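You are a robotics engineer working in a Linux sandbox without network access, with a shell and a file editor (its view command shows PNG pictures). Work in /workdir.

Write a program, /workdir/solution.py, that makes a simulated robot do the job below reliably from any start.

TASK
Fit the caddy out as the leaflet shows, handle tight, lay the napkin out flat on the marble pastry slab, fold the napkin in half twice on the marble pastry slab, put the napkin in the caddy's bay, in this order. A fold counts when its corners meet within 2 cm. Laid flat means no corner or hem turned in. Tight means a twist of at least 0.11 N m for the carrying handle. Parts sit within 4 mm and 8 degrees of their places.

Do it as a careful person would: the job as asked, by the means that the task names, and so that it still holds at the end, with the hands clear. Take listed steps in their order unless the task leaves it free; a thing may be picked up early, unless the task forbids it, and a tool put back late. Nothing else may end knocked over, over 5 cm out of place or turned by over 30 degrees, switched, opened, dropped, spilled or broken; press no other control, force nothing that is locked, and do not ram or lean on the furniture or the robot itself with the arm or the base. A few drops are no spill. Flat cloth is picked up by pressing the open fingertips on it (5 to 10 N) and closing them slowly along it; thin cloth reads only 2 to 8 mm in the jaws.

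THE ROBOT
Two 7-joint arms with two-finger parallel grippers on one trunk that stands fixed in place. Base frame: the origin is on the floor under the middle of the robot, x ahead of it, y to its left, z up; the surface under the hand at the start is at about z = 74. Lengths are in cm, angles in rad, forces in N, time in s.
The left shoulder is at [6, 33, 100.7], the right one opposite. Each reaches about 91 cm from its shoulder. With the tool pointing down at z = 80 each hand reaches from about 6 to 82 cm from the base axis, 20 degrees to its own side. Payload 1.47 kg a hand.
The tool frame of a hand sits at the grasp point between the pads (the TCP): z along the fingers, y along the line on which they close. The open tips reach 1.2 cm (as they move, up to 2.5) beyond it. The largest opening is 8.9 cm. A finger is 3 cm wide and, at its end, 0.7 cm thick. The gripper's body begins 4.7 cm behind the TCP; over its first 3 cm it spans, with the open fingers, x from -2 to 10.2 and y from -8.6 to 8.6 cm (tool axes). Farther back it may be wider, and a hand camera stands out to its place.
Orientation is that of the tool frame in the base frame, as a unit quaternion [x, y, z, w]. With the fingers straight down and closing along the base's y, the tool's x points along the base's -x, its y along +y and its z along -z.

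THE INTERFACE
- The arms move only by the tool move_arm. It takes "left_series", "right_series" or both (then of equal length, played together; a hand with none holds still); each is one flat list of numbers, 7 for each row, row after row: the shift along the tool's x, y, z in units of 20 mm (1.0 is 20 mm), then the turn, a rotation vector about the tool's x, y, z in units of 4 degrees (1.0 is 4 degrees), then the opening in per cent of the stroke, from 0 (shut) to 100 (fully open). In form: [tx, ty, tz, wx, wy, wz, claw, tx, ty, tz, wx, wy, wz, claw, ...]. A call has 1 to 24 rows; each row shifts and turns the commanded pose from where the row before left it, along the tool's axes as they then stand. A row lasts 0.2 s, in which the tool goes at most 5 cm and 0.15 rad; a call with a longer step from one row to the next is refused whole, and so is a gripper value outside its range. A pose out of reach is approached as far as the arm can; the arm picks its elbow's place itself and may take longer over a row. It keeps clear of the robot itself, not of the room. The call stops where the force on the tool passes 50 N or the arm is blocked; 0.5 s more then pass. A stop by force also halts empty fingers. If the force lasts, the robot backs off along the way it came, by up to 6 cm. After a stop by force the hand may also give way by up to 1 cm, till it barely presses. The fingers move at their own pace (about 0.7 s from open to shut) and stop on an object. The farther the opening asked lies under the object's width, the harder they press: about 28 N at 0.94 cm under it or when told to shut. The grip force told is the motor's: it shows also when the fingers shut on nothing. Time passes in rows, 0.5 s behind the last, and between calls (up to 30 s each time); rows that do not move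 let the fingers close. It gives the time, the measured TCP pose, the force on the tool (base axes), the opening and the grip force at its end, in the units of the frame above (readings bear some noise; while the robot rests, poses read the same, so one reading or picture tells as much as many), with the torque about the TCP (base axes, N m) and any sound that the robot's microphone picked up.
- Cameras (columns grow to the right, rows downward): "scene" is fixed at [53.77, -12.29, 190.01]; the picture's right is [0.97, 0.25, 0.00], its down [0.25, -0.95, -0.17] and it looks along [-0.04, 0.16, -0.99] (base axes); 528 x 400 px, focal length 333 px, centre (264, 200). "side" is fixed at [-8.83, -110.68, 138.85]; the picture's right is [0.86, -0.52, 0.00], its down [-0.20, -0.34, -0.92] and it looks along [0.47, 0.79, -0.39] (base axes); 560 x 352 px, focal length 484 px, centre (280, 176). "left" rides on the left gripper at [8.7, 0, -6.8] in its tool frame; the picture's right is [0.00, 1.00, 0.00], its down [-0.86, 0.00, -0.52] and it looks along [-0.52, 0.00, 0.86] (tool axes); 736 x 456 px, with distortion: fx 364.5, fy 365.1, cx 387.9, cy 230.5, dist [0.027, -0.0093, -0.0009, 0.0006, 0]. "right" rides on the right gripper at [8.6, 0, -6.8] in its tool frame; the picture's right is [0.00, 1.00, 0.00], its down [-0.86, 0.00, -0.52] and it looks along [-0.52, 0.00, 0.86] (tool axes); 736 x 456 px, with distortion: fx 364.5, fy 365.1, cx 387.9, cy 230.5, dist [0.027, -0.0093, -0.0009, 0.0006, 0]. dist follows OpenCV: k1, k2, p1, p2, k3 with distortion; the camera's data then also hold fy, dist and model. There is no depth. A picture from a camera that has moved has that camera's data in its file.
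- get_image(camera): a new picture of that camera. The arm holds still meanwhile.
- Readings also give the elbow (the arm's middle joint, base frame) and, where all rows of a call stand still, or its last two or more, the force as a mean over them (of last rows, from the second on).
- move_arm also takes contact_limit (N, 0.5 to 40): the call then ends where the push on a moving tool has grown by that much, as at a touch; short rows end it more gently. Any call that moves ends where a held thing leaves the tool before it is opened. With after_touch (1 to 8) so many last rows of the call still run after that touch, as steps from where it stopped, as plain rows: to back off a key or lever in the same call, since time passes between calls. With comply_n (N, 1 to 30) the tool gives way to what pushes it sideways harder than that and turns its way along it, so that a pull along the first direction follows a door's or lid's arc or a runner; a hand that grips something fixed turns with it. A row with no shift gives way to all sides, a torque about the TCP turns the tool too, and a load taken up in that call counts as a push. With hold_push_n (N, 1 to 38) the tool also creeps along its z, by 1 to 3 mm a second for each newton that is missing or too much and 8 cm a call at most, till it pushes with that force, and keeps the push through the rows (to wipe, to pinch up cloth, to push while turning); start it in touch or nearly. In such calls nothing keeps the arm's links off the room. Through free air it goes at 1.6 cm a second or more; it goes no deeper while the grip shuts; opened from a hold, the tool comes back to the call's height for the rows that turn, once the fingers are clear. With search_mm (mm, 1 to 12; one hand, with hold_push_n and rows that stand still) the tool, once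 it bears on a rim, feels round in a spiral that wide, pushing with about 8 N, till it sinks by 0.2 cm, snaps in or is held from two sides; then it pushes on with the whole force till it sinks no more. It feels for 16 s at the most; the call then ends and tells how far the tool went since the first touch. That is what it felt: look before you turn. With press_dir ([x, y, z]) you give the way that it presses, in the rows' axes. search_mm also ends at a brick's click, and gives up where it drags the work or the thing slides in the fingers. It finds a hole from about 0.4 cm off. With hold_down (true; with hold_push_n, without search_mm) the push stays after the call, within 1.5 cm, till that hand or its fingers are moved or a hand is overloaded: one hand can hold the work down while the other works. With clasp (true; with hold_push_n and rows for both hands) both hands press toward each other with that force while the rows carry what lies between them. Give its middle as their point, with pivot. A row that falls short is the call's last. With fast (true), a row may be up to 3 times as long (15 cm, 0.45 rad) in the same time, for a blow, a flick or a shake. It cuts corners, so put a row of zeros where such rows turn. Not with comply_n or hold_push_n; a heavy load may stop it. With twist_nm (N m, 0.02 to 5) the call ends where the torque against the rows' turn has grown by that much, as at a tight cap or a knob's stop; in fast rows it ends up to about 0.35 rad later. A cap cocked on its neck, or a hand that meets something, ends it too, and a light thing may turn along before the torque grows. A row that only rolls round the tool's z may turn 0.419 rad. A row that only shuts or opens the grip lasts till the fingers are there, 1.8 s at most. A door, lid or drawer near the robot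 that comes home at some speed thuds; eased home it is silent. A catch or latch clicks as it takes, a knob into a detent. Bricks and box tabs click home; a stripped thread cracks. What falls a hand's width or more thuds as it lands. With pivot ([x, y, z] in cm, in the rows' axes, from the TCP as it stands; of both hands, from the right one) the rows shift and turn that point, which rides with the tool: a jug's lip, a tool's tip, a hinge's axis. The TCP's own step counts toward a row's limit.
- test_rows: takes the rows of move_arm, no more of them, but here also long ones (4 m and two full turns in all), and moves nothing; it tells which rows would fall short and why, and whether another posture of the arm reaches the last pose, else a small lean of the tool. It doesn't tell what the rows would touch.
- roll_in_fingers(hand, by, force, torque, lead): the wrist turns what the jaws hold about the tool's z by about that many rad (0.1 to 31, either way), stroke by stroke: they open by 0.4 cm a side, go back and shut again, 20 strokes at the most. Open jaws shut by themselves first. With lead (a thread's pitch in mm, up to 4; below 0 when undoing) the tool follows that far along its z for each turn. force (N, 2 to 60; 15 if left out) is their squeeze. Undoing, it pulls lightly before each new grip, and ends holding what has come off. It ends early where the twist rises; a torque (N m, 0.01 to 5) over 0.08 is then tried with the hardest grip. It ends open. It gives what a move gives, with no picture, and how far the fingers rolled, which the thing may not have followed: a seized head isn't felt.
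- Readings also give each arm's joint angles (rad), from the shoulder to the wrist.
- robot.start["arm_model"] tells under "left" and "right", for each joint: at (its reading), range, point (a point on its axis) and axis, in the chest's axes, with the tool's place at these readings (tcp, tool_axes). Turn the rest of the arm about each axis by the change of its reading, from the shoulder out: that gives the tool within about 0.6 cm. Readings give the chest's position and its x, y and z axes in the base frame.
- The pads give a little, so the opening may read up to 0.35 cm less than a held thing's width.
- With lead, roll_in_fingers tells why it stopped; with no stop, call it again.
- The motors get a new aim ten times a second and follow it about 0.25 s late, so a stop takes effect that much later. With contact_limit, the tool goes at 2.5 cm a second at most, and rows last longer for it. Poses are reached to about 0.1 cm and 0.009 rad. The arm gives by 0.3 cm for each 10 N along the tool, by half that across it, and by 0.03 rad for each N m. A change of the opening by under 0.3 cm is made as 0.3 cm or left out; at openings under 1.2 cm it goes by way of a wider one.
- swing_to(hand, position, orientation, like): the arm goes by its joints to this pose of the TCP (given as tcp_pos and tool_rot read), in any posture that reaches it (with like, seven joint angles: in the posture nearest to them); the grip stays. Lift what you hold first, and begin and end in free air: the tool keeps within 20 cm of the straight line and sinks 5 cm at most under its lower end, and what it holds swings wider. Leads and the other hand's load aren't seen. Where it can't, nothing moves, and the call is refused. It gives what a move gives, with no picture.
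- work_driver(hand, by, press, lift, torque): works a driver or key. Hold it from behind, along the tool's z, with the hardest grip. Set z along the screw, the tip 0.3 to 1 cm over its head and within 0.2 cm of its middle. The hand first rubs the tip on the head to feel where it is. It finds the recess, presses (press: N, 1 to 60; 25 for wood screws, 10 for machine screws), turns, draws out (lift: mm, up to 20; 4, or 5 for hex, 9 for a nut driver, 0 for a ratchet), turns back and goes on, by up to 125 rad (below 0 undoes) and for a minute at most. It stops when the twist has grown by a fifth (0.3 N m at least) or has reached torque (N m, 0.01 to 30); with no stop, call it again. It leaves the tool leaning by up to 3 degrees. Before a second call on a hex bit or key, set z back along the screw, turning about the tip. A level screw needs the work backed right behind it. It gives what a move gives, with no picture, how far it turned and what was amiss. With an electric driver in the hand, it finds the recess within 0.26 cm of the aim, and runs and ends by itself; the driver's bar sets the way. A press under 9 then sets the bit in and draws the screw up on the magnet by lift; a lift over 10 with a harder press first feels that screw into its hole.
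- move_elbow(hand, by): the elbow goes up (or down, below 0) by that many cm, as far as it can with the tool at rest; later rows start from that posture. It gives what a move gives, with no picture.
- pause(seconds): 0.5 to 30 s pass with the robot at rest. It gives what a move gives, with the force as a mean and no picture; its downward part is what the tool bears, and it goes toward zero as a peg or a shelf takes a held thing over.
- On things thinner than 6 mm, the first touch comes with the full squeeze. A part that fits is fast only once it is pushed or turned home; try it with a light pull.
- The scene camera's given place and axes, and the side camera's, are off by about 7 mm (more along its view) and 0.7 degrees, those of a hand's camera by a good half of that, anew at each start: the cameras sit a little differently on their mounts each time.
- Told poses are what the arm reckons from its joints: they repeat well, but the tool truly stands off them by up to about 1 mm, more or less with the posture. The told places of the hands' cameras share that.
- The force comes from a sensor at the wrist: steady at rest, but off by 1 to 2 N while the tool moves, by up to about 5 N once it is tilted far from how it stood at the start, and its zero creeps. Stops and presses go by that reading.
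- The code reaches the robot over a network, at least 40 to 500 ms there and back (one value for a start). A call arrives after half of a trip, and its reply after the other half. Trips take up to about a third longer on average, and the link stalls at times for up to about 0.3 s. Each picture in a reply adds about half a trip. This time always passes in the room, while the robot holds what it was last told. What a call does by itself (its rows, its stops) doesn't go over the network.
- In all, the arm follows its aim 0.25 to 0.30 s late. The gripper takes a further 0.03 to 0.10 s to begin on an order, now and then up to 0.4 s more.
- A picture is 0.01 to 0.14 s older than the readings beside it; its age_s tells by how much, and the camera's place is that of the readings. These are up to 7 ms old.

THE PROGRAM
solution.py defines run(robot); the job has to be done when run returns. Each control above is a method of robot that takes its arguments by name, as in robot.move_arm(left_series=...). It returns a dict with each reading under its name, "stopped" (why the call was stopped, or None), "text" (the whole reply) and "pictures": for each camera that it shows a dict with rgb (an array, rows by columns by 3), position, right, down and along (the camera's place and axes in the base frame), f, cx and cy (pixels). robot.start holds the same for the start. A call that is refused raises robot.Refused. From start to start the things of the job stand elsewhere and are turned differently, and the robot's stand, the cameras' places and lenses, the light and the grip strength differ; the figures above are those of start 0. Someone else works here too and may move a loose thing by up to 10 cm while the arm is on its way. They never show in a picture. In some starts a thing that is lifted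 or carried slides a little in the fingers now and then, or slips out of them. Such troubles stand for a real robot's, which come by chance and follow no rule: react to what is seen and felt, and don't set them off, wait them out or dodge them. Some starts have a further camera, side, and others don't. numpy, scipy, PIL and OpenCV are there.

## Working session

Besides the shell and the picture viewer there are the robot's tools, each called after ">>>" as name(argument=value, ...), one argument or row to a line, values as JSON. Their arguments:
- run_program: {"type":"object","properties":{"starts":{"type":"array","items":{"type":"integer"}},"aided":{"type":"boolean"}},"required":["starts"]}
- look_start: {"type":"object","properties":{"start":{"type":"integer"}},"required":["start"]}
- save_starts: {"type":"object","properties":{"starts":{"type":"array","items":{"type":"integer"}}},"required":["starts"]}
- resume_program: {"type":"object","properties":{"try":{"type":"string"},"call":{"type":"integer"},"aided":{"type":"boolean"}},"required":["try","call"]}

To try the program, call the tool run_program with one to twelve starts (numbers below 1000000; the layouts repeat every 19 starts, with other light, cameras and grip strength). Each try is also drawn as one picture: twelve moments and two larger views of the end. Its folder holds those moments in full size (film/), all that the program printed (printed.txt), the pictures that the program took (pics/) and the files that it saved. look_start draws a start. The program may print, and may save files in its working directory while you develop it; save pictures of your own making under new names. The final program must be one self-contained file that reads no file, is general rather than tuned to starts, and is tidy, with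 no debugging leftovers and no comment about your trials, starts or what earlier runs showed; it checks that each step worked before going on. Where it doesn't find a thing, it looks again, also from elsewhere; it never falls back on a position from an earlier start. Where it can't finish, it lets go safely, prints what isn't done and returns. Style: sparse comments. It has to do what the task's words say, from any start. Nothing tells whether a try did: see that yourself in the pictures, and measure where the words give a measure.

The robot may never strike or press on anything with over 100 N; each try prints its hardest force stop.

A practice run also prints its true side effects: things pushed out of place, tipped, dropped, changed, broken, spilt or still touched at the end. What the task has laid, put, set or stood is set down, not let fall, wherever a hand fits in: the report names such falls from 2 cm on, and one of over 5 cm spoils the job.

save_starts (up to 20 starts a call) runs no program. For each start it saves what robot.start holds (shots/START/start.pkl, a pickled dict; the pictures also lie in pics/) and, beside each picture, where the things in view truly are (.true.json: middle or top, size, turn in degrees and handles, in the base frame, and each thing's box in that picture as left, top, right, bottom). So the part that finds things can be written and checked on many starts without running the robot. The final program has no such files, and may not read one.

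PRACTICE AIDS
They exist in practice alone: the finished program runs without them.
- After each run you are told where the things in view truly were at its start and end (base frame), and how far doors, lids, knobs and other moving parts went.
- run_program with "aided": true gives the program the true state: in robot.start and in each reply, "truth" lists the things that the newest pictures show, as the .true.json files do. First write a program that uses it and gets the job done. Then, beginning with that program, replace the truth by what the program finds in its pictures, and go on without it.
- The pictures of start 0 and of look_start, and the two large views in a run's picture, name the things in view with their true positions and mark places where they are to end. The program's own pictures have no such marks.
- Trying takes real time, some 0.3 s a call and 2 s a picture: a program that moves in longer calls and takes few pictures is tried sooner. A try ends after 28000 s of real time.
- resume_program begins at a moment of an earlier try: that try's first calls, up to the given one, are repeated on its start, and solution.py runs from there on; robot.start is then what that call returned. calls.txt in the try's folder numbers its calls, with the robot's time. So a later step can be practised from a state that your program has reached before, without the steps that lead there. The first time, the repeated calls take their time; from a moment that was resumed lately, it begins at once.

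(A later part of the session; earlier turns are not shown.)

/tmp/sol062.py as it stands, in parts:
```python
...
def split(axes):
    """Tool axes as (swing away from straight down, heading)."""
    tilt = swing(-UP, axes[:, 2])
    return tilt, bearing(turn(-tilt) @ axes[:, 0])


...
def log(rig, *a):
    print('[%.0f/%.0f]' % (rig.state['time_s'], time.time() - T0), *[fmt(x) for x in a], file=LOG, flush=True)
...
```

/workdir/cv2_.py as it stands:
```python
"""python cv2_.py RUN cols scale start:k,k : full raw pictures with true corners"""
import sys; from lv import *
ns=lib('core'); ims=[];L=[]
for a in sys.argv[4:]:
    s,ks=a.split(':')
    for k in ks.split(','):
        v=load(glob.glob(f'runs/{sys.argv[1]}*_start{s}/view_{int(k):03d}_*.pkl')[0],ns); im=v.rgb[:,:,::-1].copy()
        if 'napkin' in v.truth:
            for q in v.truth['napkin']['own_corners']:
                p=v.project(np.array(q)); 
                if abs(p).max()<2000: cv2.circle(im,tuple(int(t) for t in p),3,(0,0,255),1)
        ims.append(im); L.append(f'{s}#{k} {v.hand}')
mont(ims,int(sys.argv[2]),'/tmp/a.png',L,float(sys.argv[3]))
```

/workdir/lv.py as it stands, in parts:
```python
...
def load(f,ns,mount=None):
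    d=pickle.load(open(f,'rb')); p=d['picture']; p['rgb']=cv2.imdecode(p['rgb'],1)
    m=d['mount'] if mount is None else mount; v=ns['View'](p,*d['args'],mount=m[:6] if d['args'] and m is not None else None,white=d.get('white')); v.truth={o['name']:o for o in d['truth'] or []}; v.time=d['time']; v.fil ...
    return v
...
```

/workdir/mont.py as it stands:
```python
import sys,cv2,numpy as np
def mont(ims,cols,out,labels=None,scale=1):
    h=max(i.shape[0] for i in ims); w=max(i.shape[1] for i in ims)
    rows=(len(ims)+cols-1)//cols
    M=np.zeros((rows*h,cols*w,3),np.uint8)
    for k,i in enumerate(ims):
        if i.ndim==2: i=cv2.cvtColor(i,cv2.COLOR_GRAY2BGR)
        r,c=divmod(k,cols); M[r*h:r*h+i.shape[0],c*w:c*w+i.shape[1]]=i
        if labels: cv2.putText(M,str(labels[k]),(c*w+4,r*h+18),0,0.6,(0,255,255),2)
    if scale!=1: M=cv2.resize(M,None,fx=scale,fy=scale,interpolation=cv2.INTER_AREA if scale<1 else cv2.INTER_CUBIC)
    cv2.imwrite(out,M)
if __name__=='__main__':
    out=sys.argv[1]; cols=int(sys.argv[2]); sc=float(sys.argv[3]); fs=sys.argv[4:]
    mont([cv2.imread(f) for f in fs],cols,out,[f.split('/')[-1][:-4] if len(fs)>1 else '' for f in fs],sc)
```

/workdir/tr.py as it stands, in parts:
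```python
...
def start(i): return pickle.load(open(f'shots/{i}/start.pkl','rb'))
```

```bash
cd /workdir && grep -vE "widths|STAGE" runs/062_start74/log.txt | sed -e 's/gaps.*area/area/' -e 's/edges.*cut/cut/' -e 's/tag.*q1/q1/' | cut -c1-380 | sed -n 3,62p | grep -v HALTED; cat t6.py | head -60; cat c9.py; cat lv.py
```

```text
[52/72] LOOK 10 open 0.28 top 80.9 area 0.28 size [19.99, 15.05] cut 0 hems []
[52/81] LAY chord [61.3, -24.62] -123 15.18 sense 1 ['right', 'left'] to [-1.5, -14.2] -90 lean [0.12, 0.24] [0.12, 0.1] best [9, 'chord'] q1 [0.2, -0.0] cpu 4.25 tests [1]
[84/184]   ! left hand out of reach, approached as far as the arm can: row 2 (row 2: the arm would meet the other arm; short by 0.8 cm and 0.035 rad) [0.5, -0.3, 0.2, 2.0, 0.0, 1.4, 0.7] [-0.0, 0.6, 1.1, 1.2, -0.5, 1.5, 1.0]
[85/191] TAUT True 15.18 16.55 [[-0.7, 1.0, -0.6], [1.0, -0.9, 0.5]] [0.27, 0.21]
[105/251] LOOK 11 open 0.32 top 80.5 area 0.34 size [24.09, 15.98] cut 0 hems []
[105/258] LAY chord [42.24, -23.48] 65 20.56 sense -1 ['left', 'right'] to [-17.2, 2.5] 180 lean [0.12, 0.01] [0.0, 0.0] best [9, 'chord'] q1 [0.6, -1.9] cpu 0.9 tests [1, 1, 1, 1]
[116/274]   ! left hand out of reach, approached as far as the arm can: row 17 (row 17: the arm would meet the other arm; short by 1.2 cm and 0.017 rad) [1.2, 0.4, -0.1, 1.8, -0.1, 0.8, 0.7] [-2.1, -0.4, 2.2, 2.3, 0.5, 0.7, 0.2]
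[116/274] HALT a pose is out of reach
[125/295] LOOK 12 open 0.32 top 80.5 area 0.33 size [24.0, 15.68] cut 0 hems []
[125/298] LAY chord [42.36, -28.4] -87 18.99 sense 1 ['right', 'left'] to [-1.5, -14.2] -90 lean [0.12, 0.24] [0.12, 0.1] best [7, 'chord'] q1 [0.6, -2.1] cpu 1.22 tests [1]
[157/427] TAUT False 18.99 28.36 [[2.1, -0.2, -0.4], [-2.2, -0.7, 0.4]] [1.32, 0.24]
[180/501] LOOK 13 open 0.34 top 79.3 area 0.35 size [22.73, 18.76] cut 0 hems [[10, 1.0], [16, 1.0]]
[180/508] LAY chord [44.7, -23.29] 62 16.78 sense -1 ['left', 'right'] to [-17.2, 2.5] 180 lean [0.12, 0.12] [0.0, 0.0] best [13, 'part'] q1 [0.4, -1.9] cpu 1.3 tests [1, 1]
[190/521]   ! left hand out of reach, approached as far as the arm can: row 16 (row 16: the arm would meet the other arm; short by 1.9 cm and 0.017 rad) [0.9, 0.3, 0.1, 1.9, -0.2, 0.8, 0.7] [-2.1, -0.6, 2.1, 2.1, 0.7, 0.9, 0.1]
[190/521] HALT a pose is out of reach
[200/536] LOOK 14 open 0.34 top 79.3 area 0.34 size [14.88, 27.92] cut 0 hems [[9, 1.0], [17, 1.0]]
[200/540] LAY tip [51.69, -27.34] 0 0.0 sense -1 ['right'] to [-19.65, -16.81] -120 lean [0.01] [0.12] best [5, 'tip'] q1 [0.4, -0.6] cpu 2.15 tests [1]
[237/659] LOOK 15 open 0.41 top 77.4 area 0.41 size [33.53, 14.79] cut 0 hems [[13, 0.5], [16, 0.5]]
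[237/720] LAY part [40.59, -9.73] -8 11.37 sense -1 ['left', 'right'] to [-10.12, -14.0] -90 lean [0.36, 0.24] [0.36, 0.24] best [9, 'part'] q1 [0.4, -0.8] cpu 3.02 tests ['left row 15, 16, 17 (row 15:  the other arm; short', 'left row 15, 16, 17, 20 (row 15:  the other arm; s', 'left row 16, 17 (row 16:  the other arm; short by ', 'left row 16, 17 (row 16:  the other arm; shor
[265/800]   ! left hand out of reach, approached as far as the arm can: row 16 (row 16: the arm would meet the other arm; short by 0.2 cm and 0.07 rad) [0.9, -0.6, 0.1, 2.3, -0.1, 1.3, 0.9] [-1.8, -0.8, 1.8, 1.0, 1.0, 2.2, 0.4]
[268/814]   ! left hand out of reach, approached as far as the arm can: row 1 (row 1: the arm would meet the other arm; short by 2.8 cm and 0.07 rad) [0.9, -0.6, 0.1, 2.3, -0.1, 1.3, 0.9] [-1.6, -0.7, 1.8, 1.2, 0.8, 2.0, 0.3]
[269/820]   ! left hand out of reach, approached as far as the arm can: row 2 (row 2: the arm would meet the other arm; short by 2.0 cm and 0.017 rad) [0.9, -0.5, 0.2, 2.3, -0.2, 1.2, 1.0] [-1.5, -0.7, 1.7, 1.4, 0.7, 1.9, 0.3]
[270/824]   ! left hand out of reach, approached as far as the arm can: row 1 (row 1: the arm would meet the other arm; short by 1.9 cm and 0.017 rad) [0.9, -0.4, 0.2, 2.3, -0.2, 1.2, 1.1] [-1.5, -0.6, 1.7, 1.5, 0.7, 1.9, 0.2]
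[271/829]   ! left hand out of reach, approached as far as the arm can: row 1 (row 1: the arm would meet the other arm; short by 3.5 cm and 0.017 rad) [0.9, -0.4, 0.2, 2.3, -0.2, 1.2, 1.1] [-1.4, -0.6, 1.6, 1.6, 0.7, 1.8, 0.2]
[271/829] HALT a pose is out of reach
[307/961] LOOK 16 open 0.19 top 79.4 area 0.2 size [10.65, 22.04] cut 0 hems []
[307/991] LAY chord [37.87, -0.3] 69 17.73 sense 1 ['left', 'right'] to [19.2, 2.5] 0 lean [0.0, 0.01] [0.0, 0.0] best [7, 'chord'] q1 [-0.1, -0.4] cpu 1.37 tests ['left row 13, 14, 15, 17 (row 13:  the other arm; s', 'left row 13, 14, 15, 18 (row 13:  the other arm; s', 1, 'left row 14, 17 (row 14:  the other arm; short by ', 'left row 15, 20 (row 15:  the other arm; short by 
[317/1010]   ! left hand out of reach, approached as far as the arm can: row 13 (row 13: the arm would meet the other arm; short by 2.4 cm and 0.035 rad) [0.4, -0.2, 0.5, 2.5, 0.1, 0.8, 0.4] [-1.4, -0.9, 1.9, 2.0, 1.1, 1.1, 0.3]
[317/1010] HALT a pose is out of reach
[325/1033] LOOK 17 open 0.19 top 79.3 area 0.19 size [10.05, 22.08] cut 0 hems [[4, 0.5], [3, 0.5]]
[325/1044] LAY chord [35.91, -1.07] -120 14.83 sense -1 ['right', 'left'] to [-1.5, 18.2] 90 lean [0.12, 0.12] [0.0, 0.0] best [8, 'chord'] q1 [-0.1, -0.4] cpu 1.28 tests ['left row 15 (row 15:  the other arm; short by 3.9 ', 1, 1]
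[352/1158] TAUT True 14.83 18.66 [[-1.0, 0.7, -0.3], [-0.6, -0.7, 0.5]] [0.33, 0.99]
[363/1211]   ! left hand out of reach, approached as far as the arm can: row 1 (row 1: the arm would meet the other arm; short by 2.3 cm and 0.0 rad) [0.2, -0.1, 0.5, 2.5, 0.1, 0.7, 0.7] [-1.7, -0.9, 2.1, 1.5, 0.8, 1.2, 0.3]
[375/1227] LOOK 18 open 0.37 top 78.7 area 0.38 size [19.08, 24.69] cut 0 hems [[18, 0.5], [15, 0.5], [14, 0.5], [13, 0.0]]
[375/1231] LAY tip [50.8, -11.06] -75 0.0 sense -1 ['right'] to [24.82, 18.65] 30 lean [0.0] [0.1] best [3, 'tip'] q1 [-0.1, -0.5] cpu 1.33 tests [1]
[409/1361] LOOK 19 open 0.44 top 78.9 area 0.45 size [34.6, 14.94] cut 0 hems [[17, 0.0]]
[409/1370] LAY part [44.65, -5.73] 149 12.54 sense 1 ['right', 'left'] to [8.53, 18.0] 90 lean [0.12, 0.12] [0.29, 0.24] best [8, 'part'] q1 [-0.1, -1.0] cpu 2.05 tests [1, 1, 1]
[435/1439]   ! stopped in row 7 (left hand): the held thing left the tool; the commanded pose is now the measured one
[449/1468] LOOK 20 open 0.59 top 77.6 area 0.61 size [32.54, 24.37] cut 0 hems [[11, 0.5], [11, 0.5], [23, 0.5], [13, 0.5]]
[449/2354] LAY chord [45.98, -9.68] 177 26.37 sense 1 ['right', 'left'] to [-17.2, 2.5] 180 lean [0.0, 0.0] [0.0, 0.0] best [13, 'part'] q1 [-0.5, -1.0] cpu 7.99 tests ['left row 7, 8, 9 (row 7:  the other arm; short by ', 'left row 8, 9, 10, 18, 19, 20, 21, 22, 23, 24 (row', 'left row 7, 8, 9, 15, 16, 17 (row 7:  the other ar', 'left row 8, 9, 10, 15, 16, 17, 18, 19, 20, 21, 2
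[524/2463] TAUT True 26.37 28.01 [[0.6, -1.2, -0.4], [-0.4, 1.7, 0.4]] [0.27, 0.21]
[544/2514] LOOK 21 open 0.78 top 77.4 area 0.82 size [32.7, 27.44] cut 0 hems [[20, 1.0], [25, 2.0], [30, 1.0], [32, 2.0]]
[544/2530] LAY hem [48.01, -14.31] -8 27.54 sense -1 ['left', 'right'] to [-15.0, 0.5] 180 lean [0.03, 0.03] [0.0, 0.0] best [30, 'hem'] q1 [-0.5, -1.5] cpu 1.39 tests [1, 1, "right row 18 (row 18:  the robot's body; short by ", 1, 1]
[577/2631]   ! right hand out of reach, approached as far as the arm can: row 3 (row 3: the arm would meet the robot's body; short by 1.4 cm and 0.0 rad) [0.1, -0.1, 0.9, 2.5, 0.1, 0.7, -0.6] [-1.7, 2.0, 1.9, 2.9, -1.4, 2.0, -0.3]
[577/2632] LAY stroke [33.95, -13.81] 180 27.54 sense 1 ['right', 'left'] to [-10.6, 0.5] 180 lean [0.03, 0.02] [0.03, 0.02] best [0, 'stroke'] q1 [0.1, -1.7] cpu 0.06 tests [1]
[613/2696] LOOK 22 open 0.96 top 75.8 area 0.99 size [33.06, 32.59] cut 0 hems [[31, 1.0], [32, 1.5], [27, 0.5], [27, 0.5], [31, 1.5], [21, 1.0], [32, 2.0]]
[613/2698] LAY stroke [29.17, -25.4] -133 0.0 sense 1 ['right'] to [-15.38, -11.09] -133 lean [0.03] [0.03] best [0, 'stroke'] q1 [-0.6, -1.1] cpu 0.02 tests [1]
[623/2718]   ! right hand out of reach, approached as far as the arm can: row 6 (row 6: the arm would meet the robot's body; short by 0.1 cm and 0.0 rad) [-0.6, -0.7, 0.2, 2.3, 0.2, 1.2, -0.2] [-1.7, 1.6, 1.6, 2.9, -1.5, 1.6, 2.0]
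[629/2731] LOOK 23 open 0.97 top 75.3 area 1.0 size [32.93, 32.91] cut 0 hems [[32, 1.0], [32, 1.5], [32, 1.0], [32, 2.0], [21, 1.0]]
[629/2736] LAY hem [40.26, -2.93] 88 28.6 sense -1 ['left', 'right'] to [-1.5, -13.0] -90 lean [0.02, 0.03] [0.1, 0.12] best [29, 'hem'] q1 [-0.6, -1.0] cpu 0.62 tests [1, 1, 1]
"""dry run of flat -> fold -> fold -> stow for layouts"""
import sys,os,time; from tr import *; from fake import Fake
src=open('solution.py').read(); os.chdir('/tmp'); ns={}; exec(compile(src,'solution.py','exec'),ns); globals().update(ns); os.chdir('/workdir')
Fake.test_rows=lambda s,**k: dict(text='ok')
def world(i):
    T=truth(i); rob=Fake(start(i)); rob.thick=0.4; rig=Rig(rob); room=Room(rig); ns['LOG']=open(os.devnull,'w'); slab=Rect(T['marble pastry slab']['top'],0,SLAB); c=T['table caddy']
    L=T.get('caddy leaflet',dict(centre=np.array(c['centre'][:2])+(30,8),yaw=-90))
    for level in range(1,5): room.add(f"leaflet {level}", Rect(L['centre'], np.radians(L['yaw']+90), (LEAFLET[0] * (1.25 - level / 4), LEAFLET[1])), 74+ LEAFLET_HEIGHT * level / 4, 0.3)
    room.brink=Rect(slab.world((0,-24.3)),-np.pi/2)
    rig.move([{h:rig.parked(h) for h in HANDS}])
    f=Fitter.__new__(Fitter); f.rig,f.room,f.slab,f.hand,f.places,f.seated,f.top=rig,room,slab,'left',{},set(SHAPES),76.8; f.note_caddy(Rect(c['centre'],np.radians(c['yaw']),CADDY))
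    f.find_caddy=lambda:None
    return Napkin(rig,room,slab,f)
ns['trailing_hem']=lambda v,seam,z,slab: (Hem(*seam.world([(1,-16),(1.5,17)])),0.3); Napkin.released=lambda *a: None; Rig.look=lambda *a: None
class C:
    def __init__(s,r): s.shape=r; s.edges=edges_of(r); s.centre=r.centre; s.corners=s.outline=r.corners(); s.top_corner=lambda i:(s.corners[i],0.9); s.dents=[(0,c,unit(c-r.centre)) for c in s.corners for _ in range(3)]
if __name__=='__main__':
  for i in map(int,sys.argv[1:]):
    nap=world(i); slab=nap.slab; out=[]; t0=time.time(); P=[]
    def lp(self,plan,options,t):
        P.append(plan)
        if not plan: out.append('NONE'); return
        hold,path,st=plan
        if hold.kind=='stroke': out.append('s'+''.join(h[0] for h in st[0])); return
        m=min(nap.room.margins(h,np.array([s[h][0] for s in st]),np.array([s[h][1] for s in st]),finger_shape(0)).min() for h in st[0])
        out.append('%s %s %d>%d m%.1f l%.2f/%.2f/%.2f %.0fs'%(hold.kind,''.join(h[0] for h in st[0]),np.degrees(wrap(hold.frame.angle)),np.degrees(wrap(path[-1][0].angle+np.pi*(hold.sense<0))),m,*[max(norm(split(r)[0]) for _,r in s.values()) for s in (st[0],st[-min(6,len(st))],st[-1])],time.process_time()-t))
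    ns['log_plan']=lp
    if i==0: nap.shake_off()
    nap.attempt([(0,by_chord(slab.centre+(-8,9),slab.centre+(3,-4),slab.centre+(3,3),s)) for s in (1,-1)],nap.lays,nap.carry)
    nap.attempt([(0,by_hem(h,s)) for h in edges_of(Rect(slab.centre+(-3,3),0.1,(33,33))) for s in (1,-1)],nap.lays,nap.carry)
    if 1:
        hold,path,_=[p for p in P if p and p[0].kind=='hem'][-1]; g=path[-1][0]; sh=Rect(g.world(hold.outline.mean(0)),g.angle,(33,33)); out.append(str((sh.centre-slab.centre).round(1)))
        if nap.fold(C(sh)):
            hold,path,_=[p for p in P if p and p[0].kind=='half'][-1]; g=path[-1][0]; sh=Rect(g.world((hold.depth-8.25,0)),g.angle,(16.5,33)); out.append(str((sh.centre-slab.centre).round(1)))
            if i%2: sp=nap.spines; nap.unfold(C(sh)); nap.spines=sp
            if nap.fold_again(C(sh)):
                g=P[-1][1][-1][0].centre; sh=Rect(g+(0,6-16.5),0,(16.5,33)); sh=Rect(g+(0,16.5-6),0,(16.5,33))
                if nap.fold_again(C(sh)):
                    sh=Rect(sh.centre+(0,8.25),0,(16.5,16.5))
                    if nap.stow(C(sh)):
                        g=P[-1][1][-1][0].centre; nap.stow(C(Rect(g+(0,2.15),0,(16.3,16.3))))
    print(i,'caddy',round(np.degrees(nap.caddy.angle)),' | '.join(out),flush=True)
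"""plans on stored pictures: python c9.py RUN start:look ..."""
from t6 import *
import lv,re,cv2
from mont import mont
ims=[];lab=[]
for s,i in [map(int,a.split(':')) for a in sys.argv[2:]]:
    d=f'runs/{sys.argv[1]}_start{s}'; txt=open(d+'/log.txt').read(); k=int(re.findall(r'LOOK (\d+)',txt)[i])
    nap=world(s%19); v=lv.load(f'{d}/view_{k:03d}_right.pkl',ns)
    c=Cloth([v],v.truth['napkin']['centre'],74.2,nap.slab); t=time.time()
    ops=list(ways_to_spread(c,0)); plan=nap.choose(ops,nap.lays)[1:]
    P=lambda xy:tuple(int(round(t)) for t in c.grid.cell(xy)[::-1])
    if plan:
        lay,path,st=plan; goal=path[-1][0]
        for p in lay.frame.world(lay.points): cv2.circle(c.rgb,P(p),8,(0,255,255),2)
        cv2.polylines(c.rgb,[np.array([P(p) for p in goal.world(lay.outline)])],True,(255,128,0),2)
        for p in goal.world(lay.points): cv2.circle(c.rgb,P(p),8,(255,128,0),2)
    ims.append(cv2.resize(lv.draw_cloth(c,v,crop=32,tips=False),None,fx=0.58,fy=0.58,interpolation=cv2.INTER_AREA)); lab.append(f'{s} {plan and (lay.kind,lay.sense)} {time.time()-t:.0f}s')
    print(s,i,[(round(w,1),l.kind) for w,l in sorted(ops,key=lambda o:-o[0])][:12:2], plan and [round(norm(split(r)[0]),2) for _,r in st[0].values()])
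mont(ims,6,'/tmp/a.png',lab)
import os,sys,pickle,glob,cv2,numpy as np
sys.path.insert(0,'/workdir/src')
from mont import mont
def load(f,ns,mount=None):
    d=pickle.load(open(f,'rb')); p=d['picture']; p['rgb']=cv2.imdecode(p['rgb'],1)
    m=d['mount'] if mount is None else mount; v=ns['View'](p,*d['args'],mount=m[:6] if d['args'] and m is not None else None,white=d.get('white')); v.truth={o['name']:o for o in d['truth'] or []}; v.time=d['time']; v.file=f; v.table=d['table']
    return v
def lib(*names):
    ns={}
    for n in names: exec(compile(open(f'/workdir/src/{n}.py').read(),n,'exec'),ns)
    return ns
def top(im): return np.ascontiguousarray(im[::-1,::-1,::-1] if im.ndim==3 else im[::-1,::-1])
def draw_cloth(c,v=None,crop=26,tips=True):
    im=c.rgb.copy(); im[~c.seen]//=2; g=c.grid
    P=lambda xy:tuple(int(round(t)) for t in g.cell(xy)[::-1])
    for p in c.outline: im[P(p)[1],P(p)[0]]=(255,255,0)
    for ce,a in c.checks: cv2.circle(im,P(ce),3,(255,255,255),-1)
    for h in c.hems: cv2.line(im,P(h.ends[0]),P(h.ends[1]),(255,0,255),2); cv2.circle(im,P(h.ends[0]),5,(0,0,255),[1,2,-1][int(2*h.corner[0])]); cv2.circle(im,P(h.ends[1]),5,(0,0,255),[1,2,-1][int(2*h.corner[1])])
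    if v is not None and 'napkin' in v.truth:
        for q in v.truth['napkin']['own_corners']: cv2.circle(im,P(q),3,(255,0,0),-1)
    x,y=P(c.centre); n=int(crop/g.step); im=cv2.copyMakeBorder(im,n,n,n,n,0)[y:y+2*n,x:x+2*n]
    im=top(im)
    if tips:
        for sc,p,o in c.tips()[:3]:
            q=P(p); q=(n-(q[0]-x),n-(q[1]-y)); cv2.putText(im,'%.1f'%sc,q,0,0.5,(255,0,0),2); cv2.circle(im,q,2,(255,0,0),-1)
    return im
```

```bash
cd /workdir && awk '$2>580 && $2<622' runs/062_start70/calls.txt; grep -E "^\[(58|59|60|61)[0-9]/" runs/062_start70/log.txt | cut -c1-200; ls runs/062_start70/film; python3 cv2_.py 062 2 1 70:22,23; python3 - <<'P'
import pickle,numpy as np
d=pickle.load(open('/workdir/shots/13/start.pkl','rb'))
print(d['arm_model']['left'].keys())
for h in('left','right'):
    m=d['arm_model'][h]
    for k in m: print(h,k,np.round(m[k],2).tolist())
P
```

```text
245 582.5 s move_arm
246 583.9 s pause
247 584.3 s get_image
248 585.1 s test_rows
249 585.5 s test_rows
250 586.0 s test_rows
251 591.1 s move_arm
252 595.4 s move_arm
253 597.9 s move_arm
254 599.7 s move_arm
255 601.2 s move_arm
256 603.3 s move_arm
257 605.4 s move_arm
258 606.5 s move_arm
259 608.3 s move_arm
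260 609.9 s move_arm
261 614.0 s move_arm
262 618.5 s move_arm
263 619.9 s pause
264 620.2 s get_image
265 621.1 s test_rows
[584/1469] LOOK 22 open 0.99 top 76.5 gaps [32.0, 32.0, 32.2, 32.4, 43.8, 47.0] z [0.1, 1.0, 0.1, 2.5] area 1.01 size [33.07, 33.11] edges [33.03, 33.03, 33.14, 33.05] dents [0.9, 0.5, 0.5, 0.9, 0.6, 
[584/1469] STAGE 0 1 []
[584/1472] LAY half [28.2, -13.96] -179 28.65 sense 1 ['right', 'left'] to [-6.85, -0.0] -180 lean [0.12, 0.02] [0.0, 0.0] best [0, 'half'] tag [3.4, 4.0, True, 0.02] q1 [0.9, 0.3] cpu 0.28 tests [1, 
[601/1497]   ! stopped in row 4 (right hand): the force on the tool passed its limit at 50 N (the readings are from after the stop); the commanded pose is now the measured one
[601/1497] HALT stopped in row 4 (right hand): the force on the tool passed its limit at 50 N (the readings are from after the stop); the commanded pose is now the measured one
00_0s.png
01_22s.png
02_55s.png
03_93s.png
04_128s.png
05_165s.png
06_222s.png
07_278s.png
08_345s.png
09_429s.png
10_562s.png
11_680s.png
dict_keys(['at', 'range', 'point', 'axis', 'slides', 'tcp', 'tool_axes'])
left at [1.03, -0.58, -0.39, 2.13, -0.21, 1.56, -2.44]
left range [[-3.05, 3.05], [-2.02, 2.06], [-3.05, 3.05], [-0.05, 3.16], [-3.05, 3.05], [-1.66, 3.11], [-3.05, 3.05]]
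left point [[6.0, 33.0, 0.0], [6.0, 33.0, 0.0], [-2.38, 46.82, 24.44], [1.42, 44.38, 27.12], [28.69, 23.48, 34.36], [28.69, 23.48, 34.36], [34.5, 18.58, 24.66]]
left axis [[0.0, 0.0, -1.0], [0.86, 0.52, 0.0], [0.29, -0.47, -0.83], [0.63, 0.75, -0.21], [-0.76, 0.64, 0.01], [0.64, 0.76, -0.0], [0.0, 0.0, 1.0]]Traceback (most recent call last):
  File "<stdin>", line 6, in <module>
    return _wrapfunc(a, 'round', decimals=decimals, out=out)
    return _wrapit(obj, method, *args, **kwds)
    result = getattr(arr, method)(*args, **kwds)
numpy._core._exceptions._UFuncOutputCastingError: Cannot cast ufunc 'multiply' output from dtype('float64') to dtype('bool') with casting rule 'same_kind'
```

View /tmp/a.png

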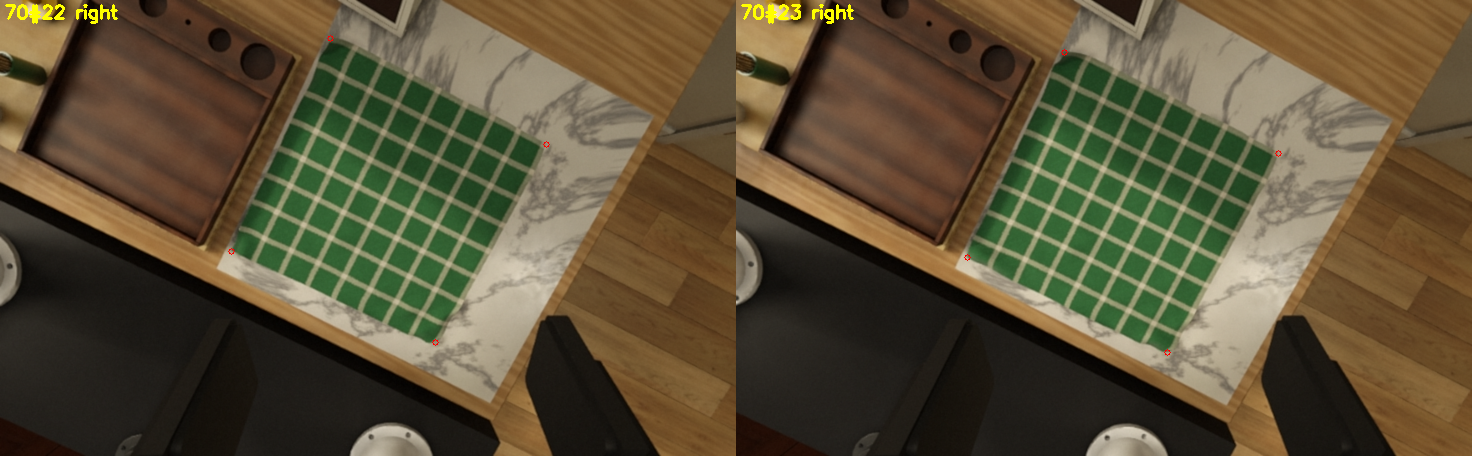

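```bash
cd /workdir && cat > w1.py <<'P'
import glob,re,sys,collections
rows=[]
for d in sorted(glob.glob('runs/06[012]_start*')):
    cur=None
    for l in open(d+'/log.txt'):
        m=re.match(r'\[(\d+)/(\d+)\] (.*)',l)
        if not m: continue
        t=m[3]
        if t.startswith('LAY'): cur=dict(k=t.split()[1],W=[],d=d[5:],t=m[1],slip=0); rows.append(cur)
        elif cur and t.startswith('widths'): cur['W'].append([float(x) for x in t[8:-1].split(',')])
        elif cur and 'left the tool' in t: cur['slip']=len(cur['W'])
H=collections.defaultdict(lambda:[0,0])
for r in rows:
    if len(r['W'])==3:
        for i in range(len(r['W'][0])):
            w1,w2=r['W'][1][i],r['W'][2][i]; key=round(min(w1,0.3),2) if w1<0.2 else (0.2 if w1<0.26 else 0.3 if w1<0.6 else 0.6)
            H[key][0]+=1; H[key][1]+=w2<=0.06
            if w2<=0.06: print(r['d'],r['t'],r['k'],r['W'],r['slip'])
print(sorted(H.items()))
print('x0',sum(len(r['W'])==1 for r in rows),'x1',sum(len(r['W'])==2 for r in rows),'n',sum(len(r['W'])>0 for r in rows))
P
python3 w1.py; python3 sm.py 061 | cut -c1-400; cat fake.py
```

```text
060_start58 592 tip [[0.14], [0.14], [0.0]] 2
060_start58 897 tip [[0.17], [0.07], [0.0]] 2
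060_start62 1464 tip [[0.12], [0.12], [0.0]] 2
061_start60 311 tip [[0.13], [0.13], [0.0]] 2
061_start64 56 tip [[0.07], [0.07], [0.05]] 0
062_start66 496 tip [[0.08], [0.08], [0.0]] 2
062_start74 409 part [[0.24, 0.09], [0.24, 0.09], [0.24, 0.0]] 2
[(0.07, [5, 2]), (0.08, [3, 1]), (0.09, [1, 1]), (0.1, [1, 0]), (0.11, [5, 0]), (0.12, [9, 1]), (0.13, [6, 1]), (0.14, [3, 1]), (0.15, [10, 0]), (0.16, [35, 0]), (0.17, [12, 0]), (0.18, [11, 0]), (0.19, [58, 0]), (0.2, [316, 0]), (0.3, [95, 0]), (0.6, [25, 0])]
x0 30 x1 17 n 499
57:  #10=31 part- #11=51 part+ #12=87d4.1 hem+ #14=93d1.6 s1 s1 s1 #15=99d1.4 s1 #16=99d1.6 hem- s2 #19=99d1.6 s1 #20=99d0.7 half+ #24=53 S1 G2.8/pla G1.6/pla s1 s1 #25=52 S1 G2.9/pla G1.6/pla hem+ s2 #28=53 part+ #29=92d1.6 s1 s1 s1 #30=92d1.7 hem+ s2 #33=98d0.7
58:  #10=26 tip+ #11=45 tip+ #12=35 part+!! #13=35 part- #14=66 hem- NOPLAN s1 s1 #17=99d0.6 half+ s2 #22=52 S1 G0.5/pla G0.5/pla slide+ #24=52 S1 fold- #26=27 S2 G1.9/pla s1 #27=27 S2 G1.9/pla slide+ #28=26 S2 stow- #31=26 S2 G1.5/pla
59:  #10=26 tip-x0 #11=28 tip+ #12=38 tip- #13=55 part- #14=74 hem+ s2 #17=99d1.4 s1 #18=98d0.7 half+ s2 #23=52 S1 G0.7/pla G5.4/pla s1 #24=52 S1 G0.7/pla G5.4/pla hem+ s2 #27=49 part- #28=67 hem+ s2 #31=79 hem- s2 #34=98d0.6
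60:  #10=26 tip+ #11=39 tip- #12=38 tip-x1 #13=39 tip- #14=25 tip- #15=22 tip- #16=24 tip- #17=33 tip+x2 #19=20 tip+ #20=33 tip+ #21=27 tip-x0 #22=29 tip+ #23=28 tip- #24=27 tip+ #25=34 part+ #26=54
61:  #10=27 tip- #11=40 part- #12=72 hem+ s2 #15=98d1.4 s1 #16=98d0.6 half+ #21=50 G5.2/pla G0.7/pla hem+ s2 #24=44 tip+ #25=38 tip+ #26=34 tip+ #27=42 tip- #28=38 tip+ #30=55 tip- #31=37 tip- #33=32 tip+x0 #34=32 tip- #35=36 tip- #36=31
62:  #10=30 tip+ #11=29 tip+ #12=34 tip- #13=38 tip- #14=50 part- #15=84d4.6 part+ #16=82 part+ #17=94d3.5 hem+ s2 #21=97d1.7 s1 s1 #23=98d1.3 s1 #25=98d1.3 hem- s2 #29=100d0.7 hem+ #32=95d2.3 s1 s1 s1 #34=97d1.3
63:  #10=26 tip- #11=22 tip- #12=34 part+! #13=53 part+ #14=65 part+ #16=96d1.1 hem+!! #17=36 part+!! #19=15 tip+ #20=18 tip- #21=30 tip- #22=38 tip- #23=34 tip- #24=29 part+ #25=38
64:  #10=28 tip-x2 #11=34 tip+ #12=40 tip- #13=42 part- #14=88d5.1 hem+ #17=89d3.6 part+ #19=86d3.9 part+ #20=93d1.9 hem+ s2 #24=98d1.1 s1 s1 #25=97d1.3 s1 #26=95d1.6 hem+ s2 #29=99d0.5 half+ #34=51 S1 G1.4/pla G0.8/pla s1 #36=51 S1 G1.2/pla G0.8/pla slide+ #38=50 S1 slide+ #40=50 S1 fold- #42=25 S2 G1.3/pla slide+ #43=25 S2 stow-!! #47=15 tip+!! #48=16
65:  #10=31 tip- #11=32 part+ #12=49 part+ #13=49 part- #14=35 part+ #15=64 part- #16=72 hem- s2 #19=98d0.7 half+!! #20=33 tip+ #21=35 tip- #22=34 tip+ #23=34 tip- #24=33 tip- #25=30 tip- #26=30 part- #27=37
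66:  #10=27 tip+ #11=44 part- #12=76 hem+ s2 #16=98d0.7 half+ s2 #22=55 G6.0/pla G4.3/pla hem+ s2 #25=44 part- #26=38 tip+ #27=44 tip+ #28=43 tip- #29=35 part- #30=44 part- #31=72 part+ #32=90d3.0
67:  #10=27 tip+ #11=46 tip+ #12=37 part+ #13=88d3.2 hem+ s2 #16=96d1.3 s1 s1 #17=97d0.7 half+ s2 #22=50 G2.0/pla G0.9/pla hem+ s2 #25=95d1.5 s1 s1 s1 #26=98d0.7 half+ #31=51 S1 G1.4/pla G0.8/pla s1 #32=52 S1 G1.3/pla G0.8/pla slide+ #34=48 tip+ #35=41 part+ #36=73 hem- s2 #39=97d1.5 s1 s1 #40=97d0.7
68:  #10=26 tip+ #11=50 part+x1 #12=45 tip- #13=32 tip+ #15=43 tip+ #17=35 tip- #18=39 part-!! #19=39 tip- #20=38 tip+ #21=51 part+! #22=61 part+!! #23=24 tip+ #24=28 tip- #25=35 tip- #26=45 part- #27=69 hem+ s2 #30=94d1.0
"""Kinematics-only stand-in for the robot, to catch plain bugs; pictures come from a callback."""
import numpy as np, pickle
from scipy.spatial.transform import Rotation as R
class Fake:
    class Refused(Exception): pass
    def __init__(s,start):
        s.start=start; s.st={k:v for k,v in start.items() if k!='pictures'}; s.t=0
    def out(s): return dict(s.st,stopped=None,text='',time_s=s.t)
    def move_arm(s,**k):
        for h in ('left','right'):
            if h+'_series' in k:
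                rows=np.reshape(k[h+'_series'],(-1,7)); assert 1<=len(rows)<=24
                p=np.array(s.st[h+'_tcp_pos'],float); r=R.from_quat(s.st[h+'_tool_rot'])
                for w in rows:
                    assert np.linalg.norm(w[:3])*2<=5 and np.radians(np.linalg.norm(w[3:6])*4)<=0.15,w
                    p=p+r.apply(w[:3]*2); r=r*R.from_rotvec(np.radians(w[3:6]*4))
                s.st[h+'_tcp_pos']=p; s.st[h+'_tool_rot']=r.as_quat(); s.st[h+'_gripper_width']=max(rows[-1,6]*0.089,getattr(s,'thick',0.2))
                x=r.as_matrix()[:,0]; sh=np.array([6,33 if h=='left' else -33]); a=np.arctan2(x[1],x[0])-np.arctan2(p[1]-sh[1],p[0]-sh[0])
                s.st[h+'_joint angles']=[0]*6+[(a+np.pi)%(2*np.pi)-np.pi]
        s.t+=0.2*len(rows)+0.8; return s.out()
    def pause(s,seconds): s.t+=seconds; return s.out()
    def roll_in_fingers(s,**k): return dict(s.out(),text='tight')
    def get_image(s,camera): return dict(pictures={camera:s.start['pictures'][camera]})
```

```bash
cd /workdir && cat ed.py; python3 g4.py 061 2>&1 | tail -22; python3 - <<'P'
import pickle,numpy as np
d=pickle.load(open('/workdir/shots/13/start.pkl','rb'))
m=d['arm_model']['right']
for k in ('at','axis','point','tcp'): print(k,np.round(m[k],2).tolist())
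P
cat t5.py
```

```text
def sub(f,a,b,n=1):
    f='/workdir/src/'+f+'.py'; s=open(f).read(); assert s.count(a)>=1,(f,a); open(f,'w').write(s.replace(a,b,n))
def between(f,a,b,new):
    f='/workdir/src/'+f+'.py'; s=open(f).read(); i=s.index(a); j=s.index(b,i) if b else len(s); open(f,'w').write(s[:i]+new+s[j:])
57 22 [[0.6, -16.7, 0.2], [-1.5, 14.7, 0.1]] [[1.5, -16.6], [0.6, 16.2]] len 32.8 dent 1.1
58 19 [[1.6, -17.1, 0.1], [2.0, 16.1, 0.6]] [[1.4, -16.9], [2.2, 16.1]] len 33.0 dent 0.5
59 20 [[1.5, -18.5, 0.2], [-1.1, 14.2, 0.8]] [[1.6, -18.2], [1.0, 14.1]] len 32.4 dent 0.8
61 18 [[-0.2, -18.2, 0.1], [2.0, 14.5, 0.1]] [[-0.9, -18.2], [1.8, 14.5]] len 32.8 dent 0.6
64 31 [[1.3, -16.6, 0.1], [0.6, 16.0, 1.4]] [[1.6, -16.7], [1.1, 16.4]] len 33.1 dent 0.5
66 18 [[0.5, -19.2, 0.1], [-2.0, 12.8, 0.1]] [[-0.5, -18.7], [0.4, 13.3]] len 32.1 dent 1.6
67 19 [[1.4, -15.4, 0.9], [0.8, 17.7, 0.1]] [[2.1, -15.0], [0.7, 17.5]] len 32.6 dent 0.4
67 28 [[-0.1, -16.6, 0.7], [0.2, 16.7, 0.5]] [[0.3, -16.6], [-0.1, 16.5]] len 33.0 dent 0.3
at [0.79, -0.24, -0.11, 1.95, -0.03, 1.44, -2.46]
axis [[0.0, 0.0, 1.0], [-0.71, 0.71, 0.0], [-0.17, -0.17, 0.97], [-0.63, 0.78, 0.03], [0.77, 0.62, -0.13], [-0.63, 0.78, -0.0], [-0.0, -0.0, -1.0]]
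point [[6.0, -33.0, 0.0], [6.0, -33.0, 0.0], [1.05, -37.96, 28.45], [5.05, -34.8, 29.7], [32.37, -12.96, 32.76], [32.37, -12.96, 32.76], [38.28, -8.18, 23.06]]
tcp [38.28, -8.19, 8.08]
import sys,os,time; from tr import *; from fake import Fake
src=open('solution.py').read(); os.chdir('/tmp'); ns={}; exec(compile(src,'solution.py','exec'),ns); globals().update(ns); os.chdir('/workdir')
TN={'handle':'carrying handle','lid':'mustard pot lid'}
for i in map(int,sys.argv[1:]):
    T=truth(i); rob=Fake(start(i)); rig=Rig(rob); room=Room(rig); ns['LOG']=open(os.devnull,'w'); slab=Rect(T['marble pastry slab']['top'],0,SLAB)
    L=T.get('caddy leaflet')
    if L:
        for level in range(1,5): room.add(f"leaflet {level}", Rect(L['centre'], np.radians(L['yaw']+90), (LEAFLET[0] * (1.25 - level / 4), LEAFLET[1])), 74+ LEAFLET_HEIGHT * level / 4, 0.3)
    rig.move([{h:rig.parked(h) for h in HANDS}])
    f=Fitter.__new__(Fitter); f.rig,f.room,f.slab,f.hand,f.places,f.seated,f.top=rig,room,slab,'left',{},set(),76.8; c=T['table caddy']; f.note_caddy(Rect(c['centre'],np.radians(c['yaw']),CADDY))
    for n,sh in SHAPES.items():
        o=T.get(TN.get(n,n))
        if o is None: continue
        t=np.radians(o['tilt']); ax=np.array([0,np.sin(t),np.cos(t)]) if i!=18 else np.array([np.sin(t),0,np.cos(t)]); f.note(n,Place(np.array(o['centre'])-ax*sh.height/2,ax))
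    out=[]; t0=time.time()
    for n in list(f.places):
        p=f.places[n]; rob.thick=0
        try: pose,op=f.grasp(n,p)
        except Failed as e: out.append(str(e)); continue
        gm=room.margins('left',pose[0][None],pose[1][None],finger_shape(op),[n])[0]
        room.reach('left',(pose[0]+6*UP,pose[1]),grip=percent(op)); rob.thick=GRASPS[n][1]; rig.go('left',(*pose,0)); held=f.held(p); _,m,q=f.setting(n,held,f.seat(n).foot,f.top)
        tr=[]; _go=rig.go; rig.go=lambda h,*w,**k:(tr.extend(w),_go(h,*w,**k))[1]
        f.carry(n,held,(q[0]+3.7*UP,q[1])); rig.go=_go; rig.go('left',q); f.seated.add(n); f.note(n,f.seat(n)); rig.go('left',(q[0]+6*UP,))
        out.append('%s l%.0f g%.1f o%.1f m%.1f up%.0f'%(n[:3],np.degrees(norm(split(pose[1])[0])),gm,op-GRASPS[n][1],m,tr[0][0][2]-pose[0][2]))
    print(i,' | '.join(out),'cpu%.1f'%(time.time()-t0))
```

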